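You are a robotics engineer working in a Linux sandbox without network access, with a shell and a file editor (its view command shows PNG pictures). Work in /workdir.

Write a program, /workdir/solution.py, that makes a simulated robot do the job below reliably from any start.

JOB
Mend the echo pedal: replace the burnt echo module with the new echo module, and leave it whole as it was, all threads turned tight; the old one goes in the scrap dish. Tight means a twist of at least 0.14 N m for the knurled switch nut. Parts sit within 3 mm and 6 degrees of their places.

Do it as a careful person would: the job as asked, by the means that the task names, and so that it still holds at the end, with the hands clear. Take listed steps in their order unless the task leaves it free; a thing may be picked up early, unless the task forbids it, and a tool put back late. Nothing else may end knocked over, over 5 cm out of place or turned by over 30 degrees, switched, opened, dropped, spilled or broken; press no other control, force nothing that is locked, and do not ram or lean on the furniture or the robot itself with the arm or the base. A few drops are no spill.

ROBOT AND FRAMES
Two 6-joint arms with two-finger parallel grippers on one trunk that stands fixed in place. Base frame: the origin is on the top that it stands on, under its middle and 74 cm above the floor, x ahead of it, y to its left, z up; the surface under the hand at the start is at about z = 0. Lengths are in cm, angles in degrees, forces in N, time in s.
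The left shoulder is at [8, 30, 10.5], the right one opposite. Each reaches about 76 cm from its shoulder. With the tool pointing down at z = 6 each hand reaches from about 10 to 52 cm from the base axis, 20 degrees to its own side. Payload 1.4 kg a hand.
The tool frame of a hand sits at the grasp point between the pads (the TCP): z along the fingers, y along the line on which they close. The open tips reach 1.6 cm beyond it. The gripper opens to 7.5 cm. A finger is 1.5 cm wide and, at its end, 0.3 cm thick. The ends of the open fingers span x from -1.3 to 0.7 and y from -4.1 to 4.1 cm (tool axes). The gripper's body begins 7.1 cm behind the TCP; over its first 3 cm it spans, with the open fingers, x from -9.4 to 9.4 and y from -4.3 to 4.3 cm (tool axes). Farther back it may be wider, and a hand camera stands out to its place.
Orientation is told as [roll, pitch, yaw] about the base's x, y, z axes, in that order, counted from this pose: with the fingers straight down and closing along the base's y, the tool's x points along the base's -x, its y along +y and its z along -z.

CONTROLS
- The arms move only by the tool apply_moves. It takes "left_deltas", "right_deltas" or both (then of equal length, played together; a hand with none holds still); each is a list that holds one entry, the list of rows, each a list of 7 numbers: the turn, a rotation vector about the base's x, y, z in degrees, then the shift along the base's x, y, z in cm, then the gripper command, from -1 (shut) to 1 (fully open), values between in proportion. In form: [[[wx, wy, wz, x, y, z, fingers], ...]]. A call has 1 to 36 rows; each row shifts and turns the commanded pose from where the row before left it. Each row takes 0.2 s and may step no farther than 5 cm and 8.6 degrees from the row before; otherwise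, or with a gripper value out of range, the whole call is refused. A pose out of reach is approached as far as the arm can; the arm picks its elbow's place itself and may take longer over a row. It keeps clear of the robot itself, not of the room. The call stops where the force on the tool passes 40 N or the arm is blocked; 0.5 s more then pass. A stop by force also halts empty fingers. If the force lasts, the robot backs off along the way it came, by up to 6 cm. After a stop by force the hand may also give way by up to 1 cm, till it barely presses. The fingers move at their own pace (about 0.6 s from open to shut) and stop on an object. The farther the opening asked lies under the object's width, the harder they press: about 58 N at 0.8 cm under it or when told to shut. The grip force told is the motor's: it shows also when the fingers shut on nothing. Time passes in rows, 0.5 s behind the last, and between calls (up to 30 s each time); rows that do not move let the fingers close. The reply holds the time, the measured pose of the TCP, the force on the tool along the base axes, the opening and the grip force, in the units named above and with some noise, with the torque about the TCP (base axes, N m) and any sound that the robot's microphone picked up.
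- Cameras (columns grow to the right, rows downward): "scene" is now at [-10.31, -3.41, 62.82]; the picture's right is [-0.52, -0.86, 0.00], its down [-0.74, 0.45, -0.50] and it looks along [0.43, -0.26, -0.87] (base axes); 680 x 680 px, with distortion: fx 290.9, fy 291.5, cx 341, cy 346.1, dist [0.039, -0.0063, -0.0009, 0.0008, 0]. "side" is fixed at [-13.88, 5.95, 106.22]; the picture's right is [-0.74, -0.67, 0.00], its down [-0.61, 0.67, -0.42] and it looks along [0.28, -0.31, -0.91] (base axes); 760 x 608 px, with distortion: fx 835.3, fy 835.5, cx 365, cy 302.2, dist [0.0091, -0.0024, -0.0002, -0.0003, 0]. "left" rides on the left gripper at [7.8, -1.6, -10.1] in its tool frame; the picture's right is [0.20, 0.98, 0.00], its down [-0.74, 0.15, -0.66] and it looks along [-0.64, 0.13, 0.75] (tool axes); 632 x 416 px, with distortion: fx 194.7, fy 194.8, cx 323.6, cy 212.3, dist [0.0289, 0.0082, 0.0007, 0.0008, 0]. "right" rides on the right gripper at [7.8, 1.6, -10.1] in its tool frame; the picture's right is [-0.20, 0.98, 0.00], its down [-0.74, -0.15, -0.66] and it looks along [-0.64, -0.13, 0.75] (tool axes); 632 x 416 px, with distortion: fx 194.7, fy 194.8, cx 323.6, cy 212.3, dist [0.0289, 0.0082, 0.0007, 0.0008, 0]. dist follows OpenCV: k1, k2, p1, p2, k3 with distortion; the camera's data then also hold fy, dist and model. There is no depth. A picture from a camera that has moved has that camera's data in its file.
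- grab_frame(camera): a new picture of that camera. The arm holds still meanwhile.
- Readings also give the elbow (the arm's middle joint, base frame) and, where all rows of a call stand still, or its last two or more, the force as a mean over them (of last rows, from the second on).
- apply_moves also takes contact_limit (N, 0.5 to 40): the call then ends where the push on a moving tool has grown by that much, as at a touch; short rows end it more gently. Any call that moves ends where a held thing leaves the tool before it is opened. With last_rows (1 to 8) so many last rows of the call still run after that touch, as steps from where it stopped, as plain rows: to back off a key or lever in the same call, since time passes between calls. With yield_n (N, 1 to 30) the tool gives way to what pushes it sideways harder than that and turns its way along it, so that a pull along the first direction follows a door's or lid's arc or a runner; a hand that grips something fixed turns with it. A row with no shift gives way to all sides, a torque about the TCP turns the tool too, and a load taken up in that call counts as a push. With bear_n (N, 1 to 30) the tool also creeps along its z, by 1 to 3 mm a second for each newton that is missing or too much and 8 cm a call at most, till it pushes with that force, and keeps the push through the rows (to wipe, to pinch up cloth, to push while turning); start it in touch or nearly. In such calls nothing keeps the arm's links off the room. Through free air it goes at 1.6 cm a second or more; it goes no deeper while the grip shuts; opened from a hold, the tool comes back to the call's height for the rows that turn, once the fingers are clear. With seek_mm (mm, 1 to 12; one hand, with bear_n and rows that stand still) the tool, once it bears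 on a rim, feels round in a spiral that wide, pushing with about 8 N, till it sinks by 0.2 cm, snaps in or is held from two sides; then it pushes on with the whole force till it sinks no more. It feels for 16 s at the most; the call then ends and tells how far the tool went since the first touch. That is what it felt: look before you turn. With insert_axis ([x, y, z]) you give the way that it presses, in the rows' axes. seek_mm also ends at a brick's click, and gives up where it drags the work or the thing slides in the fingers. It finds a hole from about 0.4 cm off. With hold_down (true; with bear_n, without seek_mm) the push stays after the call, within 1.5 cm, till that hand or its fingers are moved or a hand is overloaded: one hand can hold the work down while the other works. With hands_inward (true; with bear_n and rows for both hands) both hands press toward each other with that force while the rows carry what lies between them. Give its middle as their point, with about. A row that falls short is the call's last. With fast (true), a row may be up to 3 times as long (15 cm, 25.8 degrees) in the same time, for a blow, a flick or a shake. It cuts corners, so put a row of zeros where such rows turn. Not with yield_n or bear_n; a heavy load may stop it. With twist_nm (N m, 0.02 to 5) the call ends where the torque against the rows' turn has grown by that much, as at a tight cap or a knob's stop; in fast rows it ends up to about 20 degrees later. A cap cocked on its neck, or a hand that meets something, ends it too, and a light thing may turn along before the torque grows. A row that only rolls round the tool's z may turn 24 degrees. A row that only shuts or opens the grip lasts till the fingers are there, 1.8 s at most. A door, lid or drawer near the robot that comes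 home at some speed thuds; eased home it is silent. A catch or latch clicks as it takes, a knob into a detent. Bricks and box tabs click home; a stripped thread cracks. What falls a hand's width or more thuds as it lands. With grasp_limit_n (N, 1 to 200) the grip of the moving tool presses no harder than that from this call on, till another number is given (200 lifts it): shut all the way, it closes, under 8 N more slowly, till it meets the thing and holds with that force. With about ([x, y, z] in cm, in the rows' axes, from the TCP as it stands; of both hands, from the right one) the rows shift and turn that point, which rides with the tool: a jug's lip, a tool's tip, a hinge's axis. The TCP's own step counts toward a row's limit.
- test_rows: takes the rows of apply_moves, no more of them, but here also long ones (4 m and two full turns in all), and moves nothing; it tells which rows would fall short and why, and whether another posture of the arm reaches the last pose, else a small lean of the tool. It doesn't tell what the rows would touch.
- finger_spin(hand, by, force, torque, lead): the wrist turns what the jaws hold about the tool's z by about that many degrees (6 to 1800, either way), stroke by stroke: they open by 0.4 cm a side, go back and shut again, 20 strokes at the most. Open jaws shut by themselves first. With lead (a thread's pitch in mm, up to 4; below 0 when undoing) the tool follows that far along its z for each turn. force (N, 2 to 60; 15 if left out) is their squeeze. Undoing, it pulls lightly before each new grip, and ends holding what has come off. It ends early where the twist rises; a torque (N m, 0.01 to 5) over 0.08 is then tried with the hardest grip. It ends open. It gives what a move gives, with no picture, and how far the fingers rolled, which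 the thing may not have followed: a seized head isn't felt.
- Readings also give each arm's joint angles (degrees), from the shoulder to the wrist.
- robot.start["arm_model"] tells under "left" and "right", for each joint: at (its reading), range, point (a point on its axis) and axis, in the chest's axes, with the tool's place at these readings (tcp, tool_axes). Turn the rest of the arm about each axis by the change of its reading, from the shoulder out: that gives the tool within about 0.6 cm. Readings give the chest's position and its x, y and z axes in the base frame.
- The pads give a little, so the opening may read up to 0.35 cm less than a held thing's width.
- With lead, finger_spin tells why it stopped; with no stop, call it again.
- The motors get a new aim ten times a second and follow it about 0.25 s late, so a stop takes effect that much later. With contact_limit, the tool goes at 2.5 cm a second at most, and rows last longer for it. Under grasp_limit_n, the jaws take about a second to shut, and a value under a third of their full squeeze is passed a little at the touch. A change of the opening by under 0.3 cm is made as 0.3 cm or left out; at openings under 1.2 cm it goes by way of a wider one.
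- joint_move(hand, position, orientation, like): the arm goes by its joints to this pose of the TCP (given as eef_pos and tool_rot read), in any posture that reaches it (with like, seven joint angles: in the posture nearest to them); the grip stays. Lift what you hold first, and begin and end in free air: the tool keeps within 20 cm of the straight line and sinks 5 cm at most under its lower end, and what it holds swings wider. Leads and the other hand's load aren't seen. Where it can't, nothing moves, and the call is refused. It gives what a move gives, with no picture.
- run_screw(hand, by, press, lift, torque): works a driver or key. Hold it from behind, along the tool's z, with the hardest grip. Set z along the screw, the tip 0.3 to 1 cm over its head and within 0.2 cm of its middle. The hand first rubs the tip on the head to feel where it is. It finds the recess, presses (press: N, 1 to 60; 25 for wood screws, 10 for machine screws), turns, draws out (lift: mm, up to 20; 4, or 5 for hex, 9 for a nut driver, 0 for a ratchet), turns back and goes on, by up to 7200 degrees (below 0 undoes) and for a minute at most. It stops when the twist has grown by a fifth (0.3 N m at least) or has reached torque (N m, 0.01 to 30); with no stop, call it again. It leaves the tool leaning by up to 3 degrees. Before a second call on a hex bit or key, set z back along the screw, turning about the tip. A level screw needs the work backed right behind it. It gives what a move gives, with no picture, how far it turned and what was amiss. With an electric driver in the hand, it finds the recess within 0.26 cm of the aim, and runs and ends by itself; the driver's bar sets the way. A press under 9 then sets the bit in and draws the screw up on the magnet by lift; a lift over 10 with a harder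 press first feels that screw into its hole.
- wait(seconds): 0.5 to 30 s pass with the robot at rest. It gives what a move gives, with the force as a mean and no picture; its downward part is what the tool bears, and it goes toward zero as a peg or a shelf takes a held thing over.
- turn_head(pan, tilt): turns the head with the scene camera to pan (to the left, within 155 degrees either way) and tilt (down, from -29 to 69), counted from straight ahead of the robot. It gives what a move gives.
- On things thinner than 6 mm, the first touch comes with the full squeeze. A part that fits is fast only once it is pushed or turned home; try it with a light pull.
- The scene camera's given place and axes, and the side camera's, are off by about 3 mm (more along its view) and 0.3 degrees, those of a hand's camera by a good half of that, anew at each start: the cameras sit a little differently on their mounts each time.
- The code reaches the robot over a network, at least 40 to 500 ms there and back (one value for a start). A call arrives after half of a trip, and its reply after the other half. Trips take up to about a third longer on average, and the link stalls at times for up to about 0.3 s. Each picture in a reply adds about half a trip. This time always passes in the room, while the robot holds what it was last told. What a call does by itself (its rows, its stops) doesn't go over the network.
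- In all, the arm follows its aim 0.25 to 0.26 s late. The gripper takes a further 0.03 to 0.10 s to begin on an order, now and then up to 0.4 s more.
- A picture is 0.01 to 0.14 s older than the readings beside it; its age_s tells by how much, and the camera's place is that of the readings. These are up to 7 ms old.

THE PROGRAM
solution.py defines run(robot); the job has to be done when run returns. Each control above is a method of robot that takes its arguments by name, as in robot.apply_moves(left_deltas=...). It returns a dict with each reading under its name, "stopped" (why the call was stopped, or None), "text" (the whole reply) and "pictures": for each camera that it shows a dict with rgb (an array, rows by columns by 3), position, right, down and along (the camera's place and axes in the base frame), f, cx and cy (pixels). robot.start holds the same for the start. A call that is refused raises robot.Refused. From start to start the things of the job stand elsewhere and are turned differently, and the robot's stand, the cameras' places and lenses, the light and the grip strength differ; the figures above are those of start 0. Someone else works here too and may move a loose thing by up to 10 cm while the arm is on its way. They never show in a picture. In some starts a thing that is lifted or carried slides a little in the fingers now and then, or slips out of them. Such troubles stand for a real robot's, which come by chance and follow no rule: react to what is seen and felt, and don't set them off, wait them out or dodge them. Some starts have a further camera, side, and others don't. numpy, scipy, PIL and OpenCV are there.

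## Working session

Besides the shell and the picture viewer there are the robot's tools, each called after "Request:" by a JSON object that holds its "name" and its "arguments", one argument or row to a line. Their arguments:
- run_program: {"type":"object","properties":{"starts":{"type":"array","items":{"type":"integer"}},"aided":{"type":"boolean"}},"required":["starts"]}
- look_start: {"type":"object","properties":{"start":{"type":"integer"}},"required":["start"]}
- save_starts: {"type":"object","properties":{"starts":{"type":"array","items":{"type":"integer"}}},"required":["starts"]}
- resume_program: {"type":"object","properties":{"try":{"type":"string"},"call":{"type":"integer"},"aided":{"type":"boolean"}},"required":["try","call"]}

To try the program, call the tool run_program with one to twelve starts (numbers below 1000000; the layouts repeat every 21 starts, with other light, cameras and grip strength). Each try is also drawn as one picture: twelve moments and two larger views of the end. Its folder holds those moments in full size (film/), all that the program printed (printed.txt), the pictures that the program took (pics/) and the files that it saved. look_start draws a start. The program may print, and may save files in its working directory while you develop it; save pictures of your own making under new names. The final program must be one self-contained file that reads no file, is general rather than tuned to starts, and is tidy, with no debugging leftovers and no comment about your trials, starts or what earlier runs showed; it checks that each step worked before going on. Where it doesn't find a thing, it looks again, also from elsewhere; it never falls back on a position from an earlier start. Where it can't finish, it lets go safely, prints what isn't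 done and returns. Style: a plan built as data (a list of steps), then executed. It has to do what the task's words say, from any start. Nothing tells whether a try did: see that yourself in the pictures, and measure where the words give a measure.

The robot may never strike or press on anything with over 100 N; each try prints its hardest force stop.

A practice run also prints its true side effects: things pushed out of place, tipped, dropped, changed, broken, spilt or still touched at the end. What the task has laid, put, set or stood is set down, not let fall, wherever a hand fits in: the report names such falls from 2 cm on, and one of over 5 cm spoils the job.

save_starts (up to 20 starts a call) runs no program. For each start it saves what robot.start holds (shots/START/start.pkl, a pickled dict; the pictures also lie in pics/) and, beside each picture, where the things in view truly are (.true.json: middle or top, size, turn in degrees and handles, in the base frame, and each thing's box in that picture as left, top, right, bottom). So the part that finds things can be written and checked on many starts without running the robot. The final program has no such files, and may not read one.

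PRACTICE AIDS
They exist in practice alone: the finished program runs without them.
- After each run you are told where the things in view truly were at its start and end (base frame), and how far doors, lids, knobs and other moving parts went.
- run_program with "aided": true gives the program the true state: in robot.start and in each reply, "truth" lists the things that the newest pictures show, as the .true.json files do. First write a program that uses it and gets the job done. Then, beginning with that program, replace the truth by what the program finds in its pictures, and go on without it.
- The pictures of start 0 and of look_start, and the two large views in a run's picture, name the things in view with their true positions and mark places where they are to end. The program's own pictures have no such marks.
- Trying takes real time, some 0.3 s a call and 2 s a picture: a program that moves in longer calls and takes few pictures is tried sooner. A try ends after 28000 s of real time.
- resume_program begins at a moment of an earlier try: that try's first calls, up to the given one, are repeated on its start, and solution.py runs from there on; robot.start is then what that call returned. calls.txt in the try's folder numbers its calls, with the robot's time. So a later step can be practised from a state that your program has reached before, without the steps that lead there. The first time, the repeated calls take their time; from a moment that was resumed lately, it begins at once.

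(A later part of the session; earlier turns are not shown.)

```bash
cd /workdir; cat src/h_job.py
```

```text
from g_plan import *

# ---------------------------------------------------------------- the skills

HOVER = 3.5
LOOKOUTS = ((21, 28, 0), (19, 42, 30), (21, 14, -35))
RUB_FORCE, RUB_RADII = 2.5, (0.8, 0.9, 1.1, 0.8, 1.3, 1.0, 0.7, 1.3)
THREAD_PITCH, THREAD_ANGLE, NUT_OPENING = 0.1, 6 * 360, 3.5
SNUG_TWIST, TIGHT_TWIST = 0.18, 0.25


class Job:
    def __init__(self, robot):
        self.rig = Rig(robot)
        self.bench = Bench(self.rig)
        self.planner = Planner(self.bench)
        self.pedal, self.parts, self.frame_of = self.bench.pedal, self.bench.parts, self.bench.frame_of
        self.fixed_cameras = [name for name in ("scene", "side") if name in robot.start["pictures"]]
        self.unwound = 0.0

    # moving

    def travel(self, hand, goal, opening=None):
        """Brings a hand through free air to a pose; the other one makes room unless it has a duty."""
        if self.rig.other(hand).duty is None:
            self.make_room(self.rig.other(hand))
        self.go(hand, goal, hand.opening if opening is None else opening)

    def go(self, hand, goal, opening, slack=0.6):
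        way, lack = self.planner.route(hand, goal, hand.width if hand.part else opening)
        if lack > slack:
            raise NoWay(f"no free way for the {hand.side} hand")
        hand.opening, hand.duty = opening, None
        hand.glide(way)

    def rest(self, hand, slack=0.6):
        side = hand.link.outward
        self.go(hand, tool_at([*(hand.link.base[:2] + [13, 15 * side]), 15, 0, 0, 50 * side]), hand.opening, slack)
        hand.duty = "rest"

    def make_room(self, hand):
        """Rests a hand; if the other one hems it in, that one leaves first."""
        try:
            self.rest(hand, 0.15)
        except NoWay:
            with suppress(NoWay):
                self.rest(self.rig.other(hand))
            self.rest(hand)

    def withdraw(self):
        """Rests both hands, the one that is farther on its own side first."""
        for hand in sorted(self.rig.hands, key=lambda hand: -hand.tool[1, 3] * hand.link.outward):
            if hand.duty != "rest":
                self.make_room(hand)

    # looking

    def look(self, hand):
        return Sight(self.rig, hand.side)

    def sights(self):
        """Pictures from ever new places."""
        for name in [hand.side for hand in self.rig.hands if hand.duty is None] + self.fixed_cameras:
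            yield Sight(self.rig, name)
        for x, y, spin in LOOKOUTS:
            for hand in [hand for hand in self.rig.hands if hand.duty != "hold"]:
                try:
                    self.travel(hand, tool_at([x, y * hand.link.outward, 13, 0, 0, spin * hand.link.outward]))
                except Trouble:
                    continue
                yield self.look(hand)
                yield Sight(self.rig, "scene")

    def find(self, *things):
        """Looks round until the places of the things are known."""
        sights = self.sights()
        while missing := [thing for thing in things if self.frame_of(thing) is None]:
            sight = next(sights, None)
            if sight is None:
                raise Trouble(f"the {missing[0].name} is not in sight")
            for thing in missing:
                self.bench.spot(sight, thing)

    def check(self, sight, thing):
        """Measures a thing anew and tells how far off it was; if it is not there, the step is given up."""
        before = self.frame_of(thing)
        if not self.bench.see(sight, thing):
            if not thing.hand:
                self.bench.lose(thing)
            raise Trouble(f"the {thing.name} is not where it was")
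        return norm(gap(self.frame_of(thing), before)[:3])

    def survey(self):
        bench = self.bench
        self.rig.call("turn_head", pan=0.0, tilt=69.0)
        sights = [Sight(self.rig, "scene")]
        bench.spot_leaflet(sights[0])
        bench.chart(sights)
        for hand in self.rig.hands:
            hand.rise(4.0)
        self.withdraw()
        sights.append(Sight(self.rig, "scene"))
        if bench.leaflet.frame is None:
            bench.spot_leaflet(sights[1])
        self.find(self.pedal, bench.spares, bench.scrap)
        bench.chart(sights)

    def calibrate(self, side):
        """Shows a hand the pedal from several sides, which tells the errors of its joints."""
        hand = next(hand for hand in self.rig.hands if hand.side == side)
        self.find(self.pedal)
        seen = 0
        for roll in (0, 55, -55):
            self.travel(hand, self.planner.overlook(hand, self.pedal, roll), 4.5)
            seen += self.bench.see(self.look(hand), self.pedal)
        if not seen:
            self.bench.lose(self.pedal)
            raise Trouble("the pedal is not where it seemed to be")

    # pressing with shut fingers

    def press_on(self, hand, spot, force):
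        """Presses down on the pedal with shut fingers; spot is their pose in its axes."""
        self.travel(hand, raised(self.frame_of(self.pedal) @ spot, HOVER + 0.5), 0.0)
        for height in (1.8, 0.4):
            if self.check(self.look(hand), self.pedal) > 2.0:
                raise Trouble("the pedal has been moved")
            hand.settle(raised(self.frame_of(self.pedal) @ spot, height), 0.1)
        hand.duty = "hold"
        if not hand.touch_down(0.4):
            raise Trouble("the fingers did not meet the pedal")
        hand.press(force)
        log("holding", hand.side, hand.force, gap(hand.tool, self.frame_of(self.pedal) @ spot))  # dev

    def let_up(self):
        for hand in self.rig.hands:
            if hand.duty == "hold":
                hand.duty = None
                hand.rise(2.5)

    # taking and setting down

    def take(self, part, hand, grasp, span):
        """Brings the fingers round a part, looking on the way, and shuts them."""
        self.travel(hand, raised(self.frame_of(part) @ grasp, HOVER), opening_for(part, span))
        if not part.seated:
            self.bench.attend(part, LOOSE_SPREAD)
        for height in (1.5, 0.0, 0.0):
            if self.check(self.look(hand), self.pedal if part.seated else part) > 2.0:
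                raise Trouble(f"the {part.name} has been moved")
            hand.settle(raised(self.frame_of(part) @ grasp, height), 0.06 if height == 0 else 0.12)
        self.shut(hand, part, span)
        self.bench.attach(part, hand, grasp)

    def shut(self, hand, part, span):
        hand.grip(0.0)
        log("shut", part.name, hand.width, span)  # dev
        if abs(hand.width + 0.12 - span) > 0.3:
            hand.grip(opening_for(part, span))
            raise Trouble(f"the fingers did not get hold of the {part.name}")

    def fetch(self, part, goal):
        """Gets a loose part into a hand that can bring it to goal; the table serves for a change of hands."""
        for _ in range(2):
            self.find(part)
            frames = [self.frame_of(part), goal]
            through = self.planner.grasp(part, frames)
            choice = through or self.planner.grasp(part, frames[:1])
            if choice is None:
                raise Trouble(f"no hand can take the {part.name}")
            self.take(part, *choice)
            part.hand.rise(2.5)
            if through:
                return
            self.park(part.name, goal)
        raise Trouble(f"no hand can bring the {part.name} to its place")

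    def let_go(self, part, seated=False):
        hand = part.hand
        hand.ease()
        self.bench.detach(part, seated)
        hand.grip(opening_for(part, hand.width))
        hand.rise(HOVER)

    def set_down(self, part, frame):
        hand = part.hand
        self.travel(hand, raised(frame @ inv(part.frame), 2.0))
        self.bench.see(self.look(hand), part)
        hand.settle(raised(frame @ inv(part.frame), 0.7), 0.15)
        if not hand.touch_down(0.7):
            raise Trouble(f"nothing bears the {part.name}")
        log("set down", part.name, gap(self.frame_of(part), frame))  # dev
        self.let_go(part)
        self.bench.attend(part, LOOSE_SPREAD)
        if not self.bench.see(self.look(hand), part):
            self.bench.lose(part)

    def park(self, name, next_place=None):
        """Sets a held part down on bare table."""
        part = self.parts[name]
        self.let_up()
        if part.hand:
            self.find(self.pedal)
            next_place = self.frame_of(self.pedal) @ part.seat if next_place is None else next_place
            frame = self.planner.parking(part.hand, part, next_place)
            if frame is None:
                raise Trouble(f"no room to set the {name} down")
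            self.set_down(part, frame)
        self.find(part)

    def discard(self, name):
        """Sets a part down in the scrap dish."""
        part, dish = self.parts[name], self.bench.scrap
        self.let_up()
        self.find(dish)
        if part.hand and self.planner.in_dish(part.hand, part, dish) is None:
            self.park(name, dish.frame)
        if not part.hand and not dish.holds(part.frame, 1.3):
            self.fetch(part, raised(dish.frame, DISH_FLOOR))
        if part.hand:
            self.travel(part.hand, raised(self.place_in(dish, part) @ inv(part.frame), 5.0))
            self.find_anew(dish)
            self.set_down(part, self.place_in(dish, part))
        self.find(part)
        if not dish.holds(part.frame, 1.3):
            raise Trouble(f"the {name} is not in the {dish.name}")

    def place_in(self, dish, part):
        frame = self.planner.in_dish(part.hand, part, dish)
        if frame is None:
            raise Trouble(f"the {part.hand.side} hand does not reach into the {dish.name}")
        return frame

    def find_anew(self, thing):
        self.bench.lose(thing)
        self.find(thing)

    # taking the pedal apart

    def pull_off(self, name):
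        """Pulls a part off its seat while the other hand holds the pedal down."""
        part = self.parts[name]
        if not part.seated:
            return
        self.find(self.pedal)
        hand, grasp, span, hold = self.planner.pull(part)
        self.press_on(self.rig.other(hand), hold, HOLD_FORCE)
        self.take(part, hand, grasp, span)
        start, self.rig.heard = hand.read, ""
        for step in (2.5, 1.2, 1.2, 1.2, 1.2):
            hand.shift((0, 0, step), int(step / 0.3))
            rise = hand.read[2, 3] - start[2, 3]
            log("pull", gap(hand.read, hand.command), rise, hand.force, hand.width)  # dev
            popped = "pop" in self.rig.heard
            if rise > part.clear + 0.9 and (popped or self.bench.stays_down(self.look(hand), part, rise)):
                hand.command = hand.read
                return
            if rise > part.clear + 1.6:
                break
        hand.shift(gap(start, hand.command), 14)
        self.let_go(part, True)
        self.confirm_seat(hand, part)
        raise Trouble(f"the {name} does not come off")

    def nut_pose(self, yaw, lift=0.0):
        nut = self.parts["nut"]
        return raised(pose(self.frame_of(nut)[:3, 3]) @ grasp_of(nut, yaw, 0.0)[0], lift)

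    def ready_to_screw(self, nut, undo):
        """Holds the pedal and brings the other hand over the nut; gives it and the yaws of its strokes."""
        self.find(self.pedal)
        hand, low, high, hold = self.planner.screwing(nut)
        start, end = (low, high) if undo else (high, low)
        self.press_on(self.rig.other(hand), hold, HOLD_FORCE)
        self.travel(hand, self.nut_pose(start, HOVER), NUT_OPENING)
        self.confirm_seat(hand, nut)
        return hand, start, end

    def release_nut(self, hand):
        if hand.opening < NUT_OPENING:
            hand.ease()
            hand.grip(NUT_OPENING)

    def regrip_nut(self, hand, yaw):
        """Brings the open fingers to a yaw round the nut and shuts them."""
        nut = self.parts["nut"]
        self.release_nut(hand)
        hand.glide([self.nut_pose(yaw, 0.4)])
        self.confirm_seat(hand, nut)
        hand.settle(self.nut_pose(yaw), 0.1, 3)
        self.shut(hand, nut, nut.spans[0])

    def turn_nut(self, hand, start, end, **limits):
        yaws = np.linspace(start, end, int(abs(end - start) / 7.5) + 2)[1:]
        stop = hand.follow([hand.aim(self.nut_pose(yaw, THREAD_PITCH * (yaw - start) / 360)) for yaw in yaws], **limits)
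        log("stroke", self.parts["nut"].lift, stop, gap(hand.read, hand.command), hand.force, hand.moment, hand.width)  # dev
        return stop

    def lifts_freely(self, hand, part):
        """Tries with a light pull whether a gripped part has come loose; if so, it stays lifted."""
        start = hand.read[2, 3]
        hand.shift((0, 0, 2.0), 7)
        rise = hand.read[2, 3] - start
        log("lift test", rise)  # dev
        if rise > 0.7 and self.bench.stays_down(self.look(hand), part, rise):
            self.bench.reseat(part, True, part.lift + rise)
            return True
        hand.shift((0, 0, -2.0), 7)
        return False

    def unscrew(self, name):
        nut = self.parts[name]
        if not nut.seated:
            return
        hand, start, end = self.ready_to_screw(nut, True)
        for _ in range(int(2 * THREAD_ANGLE / (end - start))):
            self.regrip_nut(hand, start)
            before = hand.read
            self.turn_nut(hand, start, end)
            self.unwound += gap(hand.read, before)[5]
            if self.unwound > THREAD_ANGLE + 60 and self.lifts_freely(hand, nut):
                self.bench.attach(nut, hand, grasp_of(nut, yaw_of(inv(self.frame_of(nut)) @ hand.tool) - 180, 0.0)[0])
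                hand.rise(1.5)
                return
        raise Trouble("the nut does not come off")

    def lift_off(self, name):
        part = self.parts[name]
        if not part.seated:
            return
        self.find(self.pedal)
        choice = self.planner.grasp(part, [self.frame_of(part)])
        if choice is None:
            raise Trouble(f"no hand can take the {name}")
        self.take(part, *choice)
        start = part.hand.tool
        for height in (0.8, 2.0, part.clear + 1.2):
            part.hand.settle(raised(start, height), 0.15, 2)

    # putting it together

    def over_seat(self, part, lift):
        """The tool's pose that holds a part over its seat."""
        return raised(self.frame_of(self.pedal) @ part.seat @ inv(part.frame), lift)

    def off_seat(self, part):
        return own_gap(self.frame_of(part), self.frame_of(self.pedal) @ part.seat)

    def observe(self, part, pedal_too):
        """Measures a held part and the pedal under it."""
        sight = self.look(part.hand)
        self.check(sight, part)
        if pedal_too and self.check(sight, self.pedal) > 2.0:
            raise Trouble("the pedal has been moved")
        truth("observe", part)  # dev

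    def confirm_seat(self, hand, part):
        """Makes sure that a part stands on its seat, and measures how high; gives the picture that shows it."""
        for _ in range(2):
            sight = self.look(hand)
            self.check(sight, self.pedal)
            if self.bench.gauge(sight, part):
                truth("seat", part)  # dev
                return sight
        self.bench.lose(part)
        raise Trouble(f"the {part.name} is not on its seat")

    def line_up(self, part):
        """Brings a held part just over its seat. A wide one hides the pedal, so it first waits beside it."""
        hand, above = part.hand, self.over_seat(part, part.clear + 1.3)
        beside = [flat(*self.frame_of(self.pedal)[:2, 1] * side) @ above for side in (-7, 7)]
        self.travel(hand, min(beside, key=lambda t: self.planner.strain(hand, t, hand.width)) if part.wide else above)
        self.observe(part, True)
        if part.wide:
            hand.glide([self.over_seat(part, part.clear + 1.3)], 1.2)
        for lift in (part.clear + 0.6, part.entry + 0.3):
            hand.settle(self.over_seat(part, lift), 0.06, 2)
            self.observe(part, not part.wide)
        hand.settle(self.over_seat(part, part.entry + 0.3), 0.06, 2)

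    def rub(self, part, radius):
        """Rubs a held part lightly on what bears it, in a spiral that narrows toward its seat."""
        hand, share = part.hand, np.arange(1, 37) / 36
        size, angles = np.minimum(9 * share, (1 - share) / 0.89), 28 * share + CHANCE.uniform(0, 2 * np.pi)
        spiral = flat(radius * size * np.cos(angles), radius * size * np.sin(angles), self.off_seat(part)[2],
                      2.5 * part.wide * size * np.sin(1.5 * angles))
        aims = hand.aim(self.frame_of(self.pedal) @ part.seat @ spiral @ inv(part.frame))
        hand.follow(hand.link.lead_for(aims, RUB_FORCE))

    def work_in(self, part, depth):
        """Lowers a held part to within depth of its seat, rubbing it over whatever stops it."""
        for radius in RUB_RADII:
            part.hand.touch_down(0.0)
            self.observe(part, not part.wide)
            off = self.off_seat(part)
            log("borne", off, part.hand.force)  # dev
            if norm(off[:2]) > 0.55:
                break
            if off[2] < depth:
                return
            self.rub(part, radius)
        raise Trouble(f"the {part.name} does not go onto its seat")

    def fit(self, name, depth):
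        """Sets a part on its seat, no higher than depth, and lets go of it."""
        part = self.parts[name]
        self.find(self.pedal)
        if part.fitted:
            return
        if not part.hand:
            self.fetch(part, self.frame_of(self.pedal) @ part.seat)
        hand, self.rig.heard = part.hand, ""
        self.bench.see(self.look(hand), part)
        self.line_up(part)
        self.work_in(part, depth)
        self.let_go(part, True)
        askew = self.bench.askew(self.confirm_seat(hand, part), part)
        log("askew", askew)  # dev
        part.fitted = part.lift < depth + 0.15 and abs(askew) < 4.0
        if not part.fitted:
            raise Trouble(f"the {name} does not stand right on its seat")

    def plug_in(self, name, depth):
        """Fits a part and pushes on its top till it snaps home."""
        part = self.parts[name]
        if part.home:
            return
        self.fit(name, depth)
        hand, spot = self.planner.pushing(part)
        for force in PUSH_FORCES:
            self.press_on(hand, spot, force)
            self.let_up()
            self.confirm_seat(hand, part)
            part.home = self.rig.heard.rfind("snap") > self.rig.heard.rfind("pop")
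            if part.home:
                return
        part.fitted = False
        raise Trouble(f"the {name} does not snap home")

    def screw_on(self, name, depth):
        """Fits the nut, runs it down its thread and turns it tight."""
        nut, friction = self.parts[name], [0.12]
        if nut.home:
            return
        self.fit(name, depth)
        hand, start, end = self.ready_to_screw(nut, False)
        for _ in range(int(1.7 * THREAD_ANGLE / (start - end))):
            self.regrip_nut(hand, start)
            if not self.turn_nut(hand, start, end, twist_nm=SNUG_TWIST):
                friction.append(hand.moment[2])
                continue
            log("holder after stop", self.rig.other(hand).force)  # dev
            self.rig.other(hand).press(HOLD_FORCE)
            self.regrip_nut(hand, start)
            nut.home = self.twist_to(hand, start, np.median(friction) + TIGHT_TWIST)
            if nut.home:
                self.release_nut(hand)
                hand.rise(HOVER)
                self.confirm_seat(hand, nut)
                self.let_up()
                return
        raise Trouble("the nut does not get tight")

    def twist_to(self, hand, start, twist):
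        """Turns the nut on in small steps; tells whether the wrist came to bear a twist."""
        holder, felt = self.rig.other(hand), []
        held_at = holder.read
        for yaw in np.arange(start, start - 60, -5.0):
            self.turn_nut(hand, yaw, yaw - 5.0)
            log("holder", holder.force, gap(holder.read, held_at))  # dev
            felt.append(hand.moment[2])
            if len(felt) > 2 and np.mean(felt[-3:]) > twist:
                return True
            if norm(gap(holder.read, held_at)[:3]) > 0.8:
                raise Trouble("the pedal turns with the nut")
        return False

    # when a step has gone wrong

    def free(self, hand):
        """Takes a hand clear of what it touches."""
        if hand.duty != "rest":
            hand.ease()
            if hand.part and hand.width < hand.part.size.min() / 2:
                self.bench.lose(hand.part)
            if not hand.part and hand.opening < hand.width - 0.3:
                hand.grip(min(hand.width + 1.2, 7.5))
            hand.duty = None
            hand.rise(float(np.clip(7.5 - hand.beads()[:, 2].min(), 0.5, 6.0)))

    def put_aside(self, hand):
        if hand.part:
            self.park(hand.part.name)
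```

```bash
cd /workdir; cat src/a_geo.py src/b_arm.py src/e_rig.py
```

```text
import re
from contextlib import suppress

import cv2
import numpy as np
from scipy.spatial import ConvexHull
from scipy.spatial.transform import Rotation

# ---------------------------------------------------------------- poses (4 x 4, cm and degrees)

DOWN = np.diag([-1.0, 1.0, -1.0])
UP = np.array([0.0, 0.0, 1.0])


class Trouble(Exception):
    """A step did not work as meant."""


class NoWay(Trouble):
    """A hand cannot get through to where it should go."""


def norm(vector, axis=None):
    return np.linalg.norm(vector, axis=axis)


def unit(vector):
    return vector / np.maximum(np.linalg.norm(vector, axis=-1, keepdims=True), 1e-9)


def dot(a, b):
    return np.sum(a * b, axis=-1)


def stack(*columns):
    return np.stack(np.broadcast_arrays(*columns), -1).astype(float)


def wrap(angle, period=360.0):
    return (angle + period / 2) % period - period / 2


def turn(vector):
    vector = np.asarray(vector, float)
    return Rotation.from_rotvec(vector.reshape(-1, 3), degrees=True).as_matrix().reshape(vector.shape + (3,))


def turn_of(matrix):
    return Rotation.from_matrix(matrix[:3, :3]).as_rotvec(degrees=True)


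def pose(position=(0, 0, 0), rotation=np.eye(3)):
    out = np.zeros(np.broadcast_shapes(np.shape(position)[:-1], rotation.shape[:-2]) + (4, 4))
    out[..., :3, :3], out[..., :3, 3], out[..., 3, 3] = rotation, position, 1
    return out


def flat(x=0.0, y=0.0, z=0.0, yaw=0.0):
    return pose(stack(x, y, z), turn(stack(0, 0, yaw)))


def inv(frame):
    back = np.swapaxes(frame[..., :3, :3], -1, -2)
    return pose(-(back @ frame[..., :3, 3:])[..., 0], back)


def carry(frame, points):
    """Points of a frame in its parent's axes; a batch of frames gives a batch of point lists."""
    shift = frame[:3, 3] if frame.ndim == 2 else frame[..., None, :3, 3]
    return np.asarray(points, float) @ np.swapaxes(frame[..., :3, :3], -1, -2) + shift


def yaw_of(frame):
    return np.degrees(np.arctan2(frame[..., 1, 0], frame[..., 0, 0]))


def tilt_of(frame):
    return np.degrees(np.arccos(np.clip(frame[..., 2, 2], -1, 1)))


def raised(frame, height):
    return flat(z=height) @ frame


def nudge(frame, step):
    """Shifts a frame by step[:3] and turns it about its origin by step[3:], in its parent's axes."""
    return pose(frame[:3, 3] + step[..., :3], turn(step[..., 3:]) @ frame[:3, :3])


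def gap(goal, frame):
    """The step that nudges frame onto goal."""
    return np.r_[goal[:3, 3] - frame[:3, 3], turn_of(goal[:3, :3] @ frame[:3, :3].T)]


def own_gap(goal, frame):
    """The same step in the frame's own axes."""
    return gap(inv(frame) @ goal, np.eye(4))


def spread_of(*sigmas):
    return np.diag(np.square(sigmas))
from a_geo import *

# ---------------------------------------------------------------- the arms

TIP = 1.6
FINGER_BEADS = ([(x, 0.12, 1.35, 0.27) for x in (0.45, -0.3)] + [(x, 0.2, 0.65, 0.33) for x in (0.38, -0.3, -0.95)]
                + [(x, 0.28, -0.25, 0.45) for x in (0.28, -0.65, -1.6)]
                + [(x, 0.38, -1.4, 0.65) for x in (0.1, -1.2, -2.4)]
                + [(-0.5, 0.6, -3.0, 1.1), (-0.9, 1.2, -4.7, 1.5), (-3.3, 0.6, -4.0, 1.3), (-5.6, 0.6, -5.4, 1.3)])
BODY_BEADS = ([(x, y, -7.6, 1.7) for x in (-7.8, -5.5, -3.2, -1.0) for y in (-2.7, 0, 2.7)]
              + [(-4.4, 0, z, 3.1) for z in (-10.5, -13.5, -16.5)])
CAMERA_BEADS = [(7.8, -10.1, 2.0), (4.8, -11.2, 1.2), (2.0, -12.0, 1.2)]
LINK_BEADS = [("motor", "cross", 2, 3.5), ("wrist", "cross", 2, 4.0), ("elbow", "wrist", 6, 4.2),
              ("elbow", "shoulder", 4, 4.6)]
SLIM_BEADS = 22
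HULL_TRIM = np.repeat([0.15, -0.45, 0.6, -0.4], [SLIM_BEADS, 26, 4, 10])
MAST_BEADS = [(0, 0, 2.4, 6.2)] + [(3.1 - 0.35 * z, 0, z, 2.7) for z in range(7, 40, 3)]
JOINT_STIFFNESS = np.array([80.0, 80.0, 80.0, 10.0, 10.0, 10.0])


class Linkage:
    """Closed-form postures of one arm, with the link lengths of the robot's own model."""

    def __init__(self, model, chest):
        used = [0, 1, 3, 4, 5, 6]
        points = carry(chest, np.array(model["point"])[used])
        axes = unit(np.array(model["axis"])[used] @ chest[:3, :3].T)
        tool = chest @ pose(model["tcp"], Rotation.from_matrix(np.array(model["tool_axes"]).T).as_matrix())
        cross = points[5] + axes[5] * dot(points[4] - points[5], axes[5])
        self.base = np.r_[points[0, :2], points[1, 2]]
        self.outward = np.sign(self.base[1])
        self.stand = np.array(MAST_BEADS + [(self.base[0] + 0.4, side * self.base[1] + y, 3.0, 4.0)
                                            for side in (1, -1) for y in (-7.6, -3.8, 0, 3.8, 7.6)])
        self.lead = norm(points[1, :2] - points[0, :2])
        self.upper, self.fore, self.drop = norm(np.diff([*points[1:4], cross], axis=0), 1)
        self.cross = carry(inv(tool), cross)
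        at = np.array(model["at"])[used]
        self.zero = np.zeros(6)
        self.zero[1:4] = at[1:4] - self.posture(tool)["q"][1:4]
        self.range = np.array(model["range"])[used]
        self.range[[0, 4]] -= np.array([np.mean(self.range[0]), 90.0])[:, None]

    def posture(self, tools):
        """Joint angles, joint places and the reach left over (cm) for tool poses of any batch shape."""
        x, z = tools[..., :3, 0], tools[..., :3, 2]
        cross = tools[..., :3, :3] @ self.cross + tools[..., :3, 3]
        out = unit((cross - self.base) * [1, 1, 0])
        side = np.cross(UP, out)
        down = unit(z - side * dot(z, side)[..., None])
        ahead = np.cross(down, side)
        shoulder, wrist = self.base + self.lead * out, cross - self.drop * down
        span = norm(wrist - shoulder, -1)
        a, b = self.upper, self.fore
        lean = np.arctan2(dot(wrist - shoulder, out), (wrist - shoulder)[..., 2])
        lean = lean - np.arccos(np.clip((a * a + span ** 2 - b * b) / (2 * a * span), -1, 1))
        bend = np.arccos(np.clip((span ** 2 - a * a - b * b) / (2 * a * b), -1, 1))
        pitch = np.arctan2(dot(down, out), down[..., 2]) % (2 * np.pi) - lean - bend
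        roll = np.arctan2(dot(np.cross(-ahead, x), z), dot(-ahead, x))
        q = np.degrees(np.stack([np.arctan2(out[..., 1], out[..., 0]), lean, bend, pitch,
                                 np.arcsin(np.clip(dot(z, side), -1, 1)), roll], -1)) + self.zero
        elbow = shoulder + a * (np.sin(lean)[..., None] * out + np.cos(lean)[..., None] * UP)
        hinges = [(self.base, UP), (shoulder, side), (elbow, side), (wrist, side), (cross, ahead), (cross, z)]
        return dict(q=q, shoulder=shoulder, elbow=elbow, wrist=wrist, cross=cross, motor=cross + 6.3 * ahead,
                    hinges=hinges, spare=a + b - span)

    def bend(self, tools, angles):
        """Where the tool goes when each joint turns by its angle."""
        for (point, axis), angle in reversed(list(zip(self.posture(tools)["hinges"], angles))):
            tools = pose(point, turn(axis * angle)) @ pose(-point) @ tools
        return tools

    def jacobian(self, tool):
        """Tool step (as for nudge) per degree of each joint."""
        return np.column_stack([np.r_[np.radians(np.cross(axis, tool[:3, 3] - point)), axis]
                                for point, axis in self.posture(tool)["hinges"]])

    def lead_for(self, tools, force):
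        """Where the command has to lie for the soft joints to press the tool down with a force."""
        levers = [np.cross(axis, tools[..., :3, 3] - point)[..., 2:] for point, axis in self.posture(tools)["hinges"]]
        return self.bend(tools, [np.degrees(-force * lever / 100 / k) for lever, k in zip(levers, JOINT_STIFFNESS)])

    def beads(self, tools, width):
        """The arm as spheres (x, y, z, radius), from the fingertips on."""
        joints = self.posture(tools)
        fingers = np.array([(x, sign * y, z, r) for x, y, z, r in FINGER_BEADS for sign in (1, -1)])
        fingers = fingers + np.multiply.outer(width / 2, np.sign(fingers) * [0, 1, 0, 0])
        camera = [(x, -0.205 * x * self.outward, z, r) for x, z, r in CAMERA_BEADS]
        beads = [placed(tools, fingers), placed(tools, np.array(BODY_BEADS + camera))]
        for a, b, count, radius in LINK_BEADS:
            share = np.linspace(0, 1, count, endpoint=False)[:, None]
            places = joints[a][..., None, :] * (1 - share) + joints[b][..., None, :] * share
            beads.append(stack(*np.moveaxis(places, -1, 0), radius))
        return np.concatenate(beads, -2)

    def hull(self, tools, width):
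        """The spheres by which the robot keeps its commands clear of itself."""
        return self.beads(tools, width) + np.outer(HULL_TRIM, [0, 0, 0, 1])

    def freedom(self, tools):
        """How far (about degrees) the arm is from the end of a joint or of its reach, and from the robot's body."""
        joints, hull = self.posture(tools), self.hull(tools, 3.0)
        ends = np.minimum(joints["q"] - self.range[:, 0], self.range[:, 1] - joints["q"])
        shoulder, upper = joints["shoulder"], joints["elbow"] - joints["shoulder"]
        own = [(shoulder, 5.3), (0.35 * shoulder + 0.65 * self.base - 4.3 * UP, 5.3)]
        own += [(shoulder + share * upper, 4.4) for share in (0.2, 0.4, 0.6)]
        own = np.stack([stack(*np.moveaxis(place, -1, 0), radius) for place, radius in own], -2)
        body = np.minimum(bead_gap(hull[..., 20:-10, :], own), bead_gap(hull[..., :-4, :], self.stand))
        return np.minimum(np.minimum(ends.min(-1), 6 * joints["spare"] - 3), 4 + 6 * body)

    def coordinates(self, tool):
        """Place, lean and spin of the tool; blending these never turns the wrist through its stop."""
        axis = np.cross(-UP, tool[:3, 2])
        lean = unit(axis) * np.degrees(np.arctan2(norm(axis), -tool[2, 2]))
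        heading = self.posture(tool)["q"][0]
        spin = heading + wrap(yaw_of(turn(-lean) @ tool[:3, :3] @ DOWN) - heading)
        return np.r_[tool[:3, 3], lean[:2], spin]


def tool_at(coordinates):
    x, y, z, a, b, spin = np.moveaxis(np.asarray(coordinates, float), -1, 0)
    return pose(stack(x, y, z), turn(stack(a, b, 0)) @ turn(stack(0, 0, spin)) @ DOWN)


def placed(frames, beads):
    return stack(*np.moveaxis(carry(frames, beads[..., :3]), -1, 0), beads[..., 3])


def bead_gap(a, b):
    """The least gap between two sets of spheres."""
    a, b = a.astype(np.float32), b.astype(np.float32)
    square = (dot(a[..., :3], a[..., :3])[..., :, None] + dot(b[..., :3], b[..., :3])[..., None, :]
              - 2 * a[..., :3] @ np.swapaxes(b[..., :3], -1, -2))
    return (np.sqrt(np.maximum(square, 0)) - a[..., :, None, 3] - b[..., None, :, 3]).min((-1, -2))
from d_things import *

# ---------------------------------------------------------------- the robot and what is known of its errors

PLAY = 0.3
PEDAL, PART, STATES = slice(26, 29), slice(29, 35), 35
FLOOR_SPREAD = spread_of(0.02, 0.02, 0.02, 0.12, 0.12, 0.12)


class Belief:
    """A Kalman estimate: for each arm six steady joint errors, six from play and the tool's length,
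    then the pedal's x, y and yaw, then a step of the part that is being handled, in its own axes."""

    def __init__(self):
        self.mean = np.zeros(STATES)
        self.cov = spread_of(*([1.8] * 6 + [PLAY] * 6 + [0.25]) * 2, *[1.0] * 9)
        self.mean[[12, 25]] = -0.25

    def drift(self, slots, travel):
        """Joints that travel lose their play's state, and their steady errors wander a little."""
        keep = np.ones(STATES)
        keep[slots[6:12]] = np.exp(-travel / 6)
        self.mean *= keep
        self.cov *= np.outer(keep, keep)
        self.cov[slots[:12], slots[:12]] += np.r_[0.0008 * travel, PLAY ** 2 * (1 - keep[slots[6:12]] ** 2)]

    def recast(self, slots, slopes, spread):
        """Lets the errors of some entries follow from all by slopes, with a spread of their own on top."""
        change = np.eye(STATES)
        change[slots] = slopes
        self.cov = change @ self.cov @ change.T
        self.cov[slots, slots] += spread

    def learn(self, slopes, spread, step, information):
        cross = self.cov @ slopes.T
        self.mean += cross @ np.linalg.solve(spread, step)
        self.cov -= cross @ information @ np.linalg.solve(np.eye(6) + spread @ information, cross.T)
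        self.cov = (self.cov + self.cov.T) / 2


class Hand:
    """read: the tool's pose by the motors; command: where they aim; tool: where it is thought to be."""

    def __init__(self, rig, side, first_slot, start):
        self.rig, self.side, self.slots = rig, side, np.arange(first_slot, first_slot + 13)
        chest = pose(start["chest position"], np.array(start["chest axes"], float).T)
        self.link = Linkage(start["arm_model"][side], chest)
        self.read, self.part, self.duty = None, None, None
        self.note(start)
        self.command, self.opening = self.read, self.width
        self.told_mount = inv(self.read) @ View(start["pictures"][side]).told
        self.mount, self.mounts = self.told_mount, []

    def note(self, reply):
        angles = Rotation.from_euler("xyz", reply[self.side + "_tool_rot"], degrees=True)
        self.arrive(pose(reply[self.side + "_eef_pos"], angles.as_matrix() @ DOWN))
        self.width = reply[self.side + "_width"]
        self.force = np.array(reply.get(self.side + "_mean force", reply[self.side + "_force"]))
        self.moment = np.array(reply[self.side + "_moment"])

    def arrive(self, read):
        if self.read is not None:
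            travel = np.abs(self.link.posture(read)["q"] - self.link.posture(self.read)["q"])
            self.rig.belief.drift(self.slots, np.maximum(travel - 0.1, 0))
        self.read = read

    def true(self, read):
        errors = self.rig.belief.mean[self.slots]
        return self.link.bend(read, errors[:6] + errors[6:12]) @ pose((0, 0, errors[12]))

    def aim(self, tool):
        errors = self.rig.belief.mean[self.slots]
        return self.link.bend(tool @ pose((0, 0, -errors[12])), -errors[:6] - errors[6:12])

    @property
    def tool(self):
        return self.true(self.read)

    def slopes(self, frame):
        """How a frame that rides on the tool steps, in its own axes, with each entry of the belief."""
        tool, out = self.tool, np.zeros((6, STATES))
        jacobian = self.link.jacobian(tool)
        steps = np.column_stack([jacobian, jacobian, np.r_[tool[:3, 2], 0, 0, 0]])
        steps[:3] += np.cross(np.radians(steps[3:].T), frame[:3, 3] - tool[:3, 3]).T
        out[:, self.slots] = np.kron(np.eye(2), frame[:3, :3].T) @ steps
        return out

    def beads(self, tools=None, width=None):
        """The arm and what it holds as spheres."""
        tools = self.tool if tools is None else tools
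        beads = self.link.beads(tools, self.width if width is None else width)
        return np.concatenate([beads, placed(tools @ self.part.frame, self.part.beads)], -2) if self.part else beads

    def fit_mount(self, view):
        """Finds the camera's place on the hand from the outline of the empty, open fingers."""
        if self.part is None and self.opening > 2.4 and self.width > self.opening - 0.2 and len(self.mounts) < 7:
            fit = fit_edges(view, finger_lines(self.width), inv(self.mount), spread_of(0.3, 0.3, 0.3, 0.1, 0.1, 0.1),
                            reaches=(8, 6, 4, 3, 2, 2), expected=inv(self.told_mount))
            log("mount", self.side, fit.match, gap(inv(fit.frame), self.told_mount))  # dev
            if fit.match > 0.75:
                self.mounts.append(gap(inv(fit.frame), self.told_mount))
                self.mount = nudge(self.told_mount, np.median(self.mounts, 0))

    def follow(self, aims, **limits):
        """Leads the command through poses, mostly one row each; tells whether a limit on the twist ended that."""
        rows, commands = [], [self.command]
        for aim in aims:
            step = gap(aim, commands[-1])
            count = 1 + int(max(norm(step[:3]) / 4.5, norm(step[3:]) / 8.4))
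            rows += [[*map(float, step[[3, 4, 5, 0, 1, 2]] / count), float(min(self.opening / 3.75 - 1, 1))]] * count
            commands += list(nudge(commands[-1], np.outer(np.arange(1, count + 1) / count, step)))
        for first in range(0, len(rows), 36):
            reply = self.rig.call("apply_moves", **{self.side + "_deltas": [rows[first:first + 36]]}, **limits)
            if reply["stopped"] and limits and "torque" in reply["stopped"]:
                return True
            if reply["stopped"]:
                raise Trouble(f"the {self.side} hand was {reply['stopped']}")
            short = re.search(r"out of reach.*?row (\d+)", reply["text"])
            self.command = commands[min(first + (int(short[1]) - 1 if short else 36), len(rows))]
            if short:
                break
        return False

    def expect_at(self, goal, tolerance):
        self.command, left = self.read, gap(goal, self.tool)
        if norm(left[:3]) > tolerance or norm(left[3:]) > 5 + 4 * tolerance:
            raise NoWay(f"the {self.side} hand did not get to its goal")

    def glide(self, goals, pace=2.5):
        """Moves through free air along straight lines to true poses, at pace cm a row."""
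        corners = np.array([self.link.coordinates(tool) for tool in [self.true(self.command), *goals]])
        points = []
        for a, b in zip(corners, corners[1:]):
            count = int(np.ceil(max(norm(b[:3] - a[:3]) / pace, (norm(b[3:5] - a[3:5]) + abs(b[5] - a[5])) / 7.5)))
            points += list(np.linspace(a, b, count + 1)[1:])
        if points:
            self.follow(self.aim(tool_at(points)))
        self.expect_at(goals[-1], 3.0)

    def settle(self, goal, tolerance=0.05, rounds=4):
        """Works off what is left between the tool and a goal in free air."""
        for _ in range(rounds):
            step = gap(self.aim(goal), self.read)
            if norm(step[:3]) < tolerance and norm(step[3:]) < 14 * tolerance + 0.2:
                break
            self.shift(0.85 * step, int(max(norm(step[:3]) / 1.0, norm(step[3:]) / 5)) + 1)
            self.command = self.read
        log("settled", self.side, gap(goal, self.tool))  # dev
        self.expect_at(goal, 1.0)

    def shift(self, step, rows=1):
        """Steps the command on, wherever the tool is; for moves in touch with something."""
        step = np.r_[step, np.zeros(6 - len(step))]
        self.follow(nudge(self.command, np.outer(np.arange(1, rows + 1) / rows, step)))

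    def ease(self):
        """Brings the command back to the tool, so that it no longer presses."""
        for _ in range(3):
            lead = gap(self.read, self.command)
            if norm(lead[:3]) > 0.3 or norm(lead[3:]) > 2:
                angles = self.link.posture(self.command)["q"] - self.link.posture(self.read)["q"]
                shares = np.linspace(1, 0, int(max(norm(lead[:3]) / 1.0, norm(lead[3:]) / 3)) + 2)[1:]
                self.follow([self.link.bend(self.read, share * angles) for share in shares])
        self.command = self.read

    def press(self, force):
        """Leads the command on so that the tool, which is in touch, pushes down with a force."""
        self.follow([self.link.lead_for(self.read, f) for f in [*np.arange(3, force, 2.5), force, force, force]])
        if self.force[2] < force / 2:
            raise Trouble(f"the {self.side} hand does not press as it should")

    def touch_down(self, depth):
        """Goes down by about depth until something bears the tool; tells whether anything did."""
        self.shift((0, 0, -depth - 0.3), 2 + int(depth / 0.2))
        for _ in range(8):
            log("touch", self.side, gap(self.read, self.command), self.force)  # dev
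            if self.read[2, 3] - self.command[2, 3] > 0.4:
                return True
            self.shift((0, 0, -0.3), 2)
        return False

    def rise(self, height):
        self.ease()
        self.shift((0, 0, height), 1 + int(height / 0.6))
        self.command = self.read

    def grip(self, opening):
        self.opening = opening
        self.follow([self.command])


class Rig:
    def __init__(self, robot):
        self.robot, self.belief = robot, Belief()
        self.hands = [Hand(self, side, 13 * k, robot.start) for k, side in enumerate(("left", "right"))]
        self.heard = ""

    def other(self, hand):
        return self.hands[hand is self.hands[0]]

    def call(self, control, **arguments):
        try:
            reply = getattr(self.robot, control)(**arguments)
        except self.robot.Refused as refusal:
            raise Trouble(f"{control} was refused: {refusal}") from refusal
        if "left_eef_pos" in reply:
            for hand in self.hands:
                hand.note(reply)
                if reply["stopped"]:
                    hand.command = hand.read
        self.heard += "".join(line for line in reply["text"].splitlines() if line.startswith("heard"))
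        return reply
```

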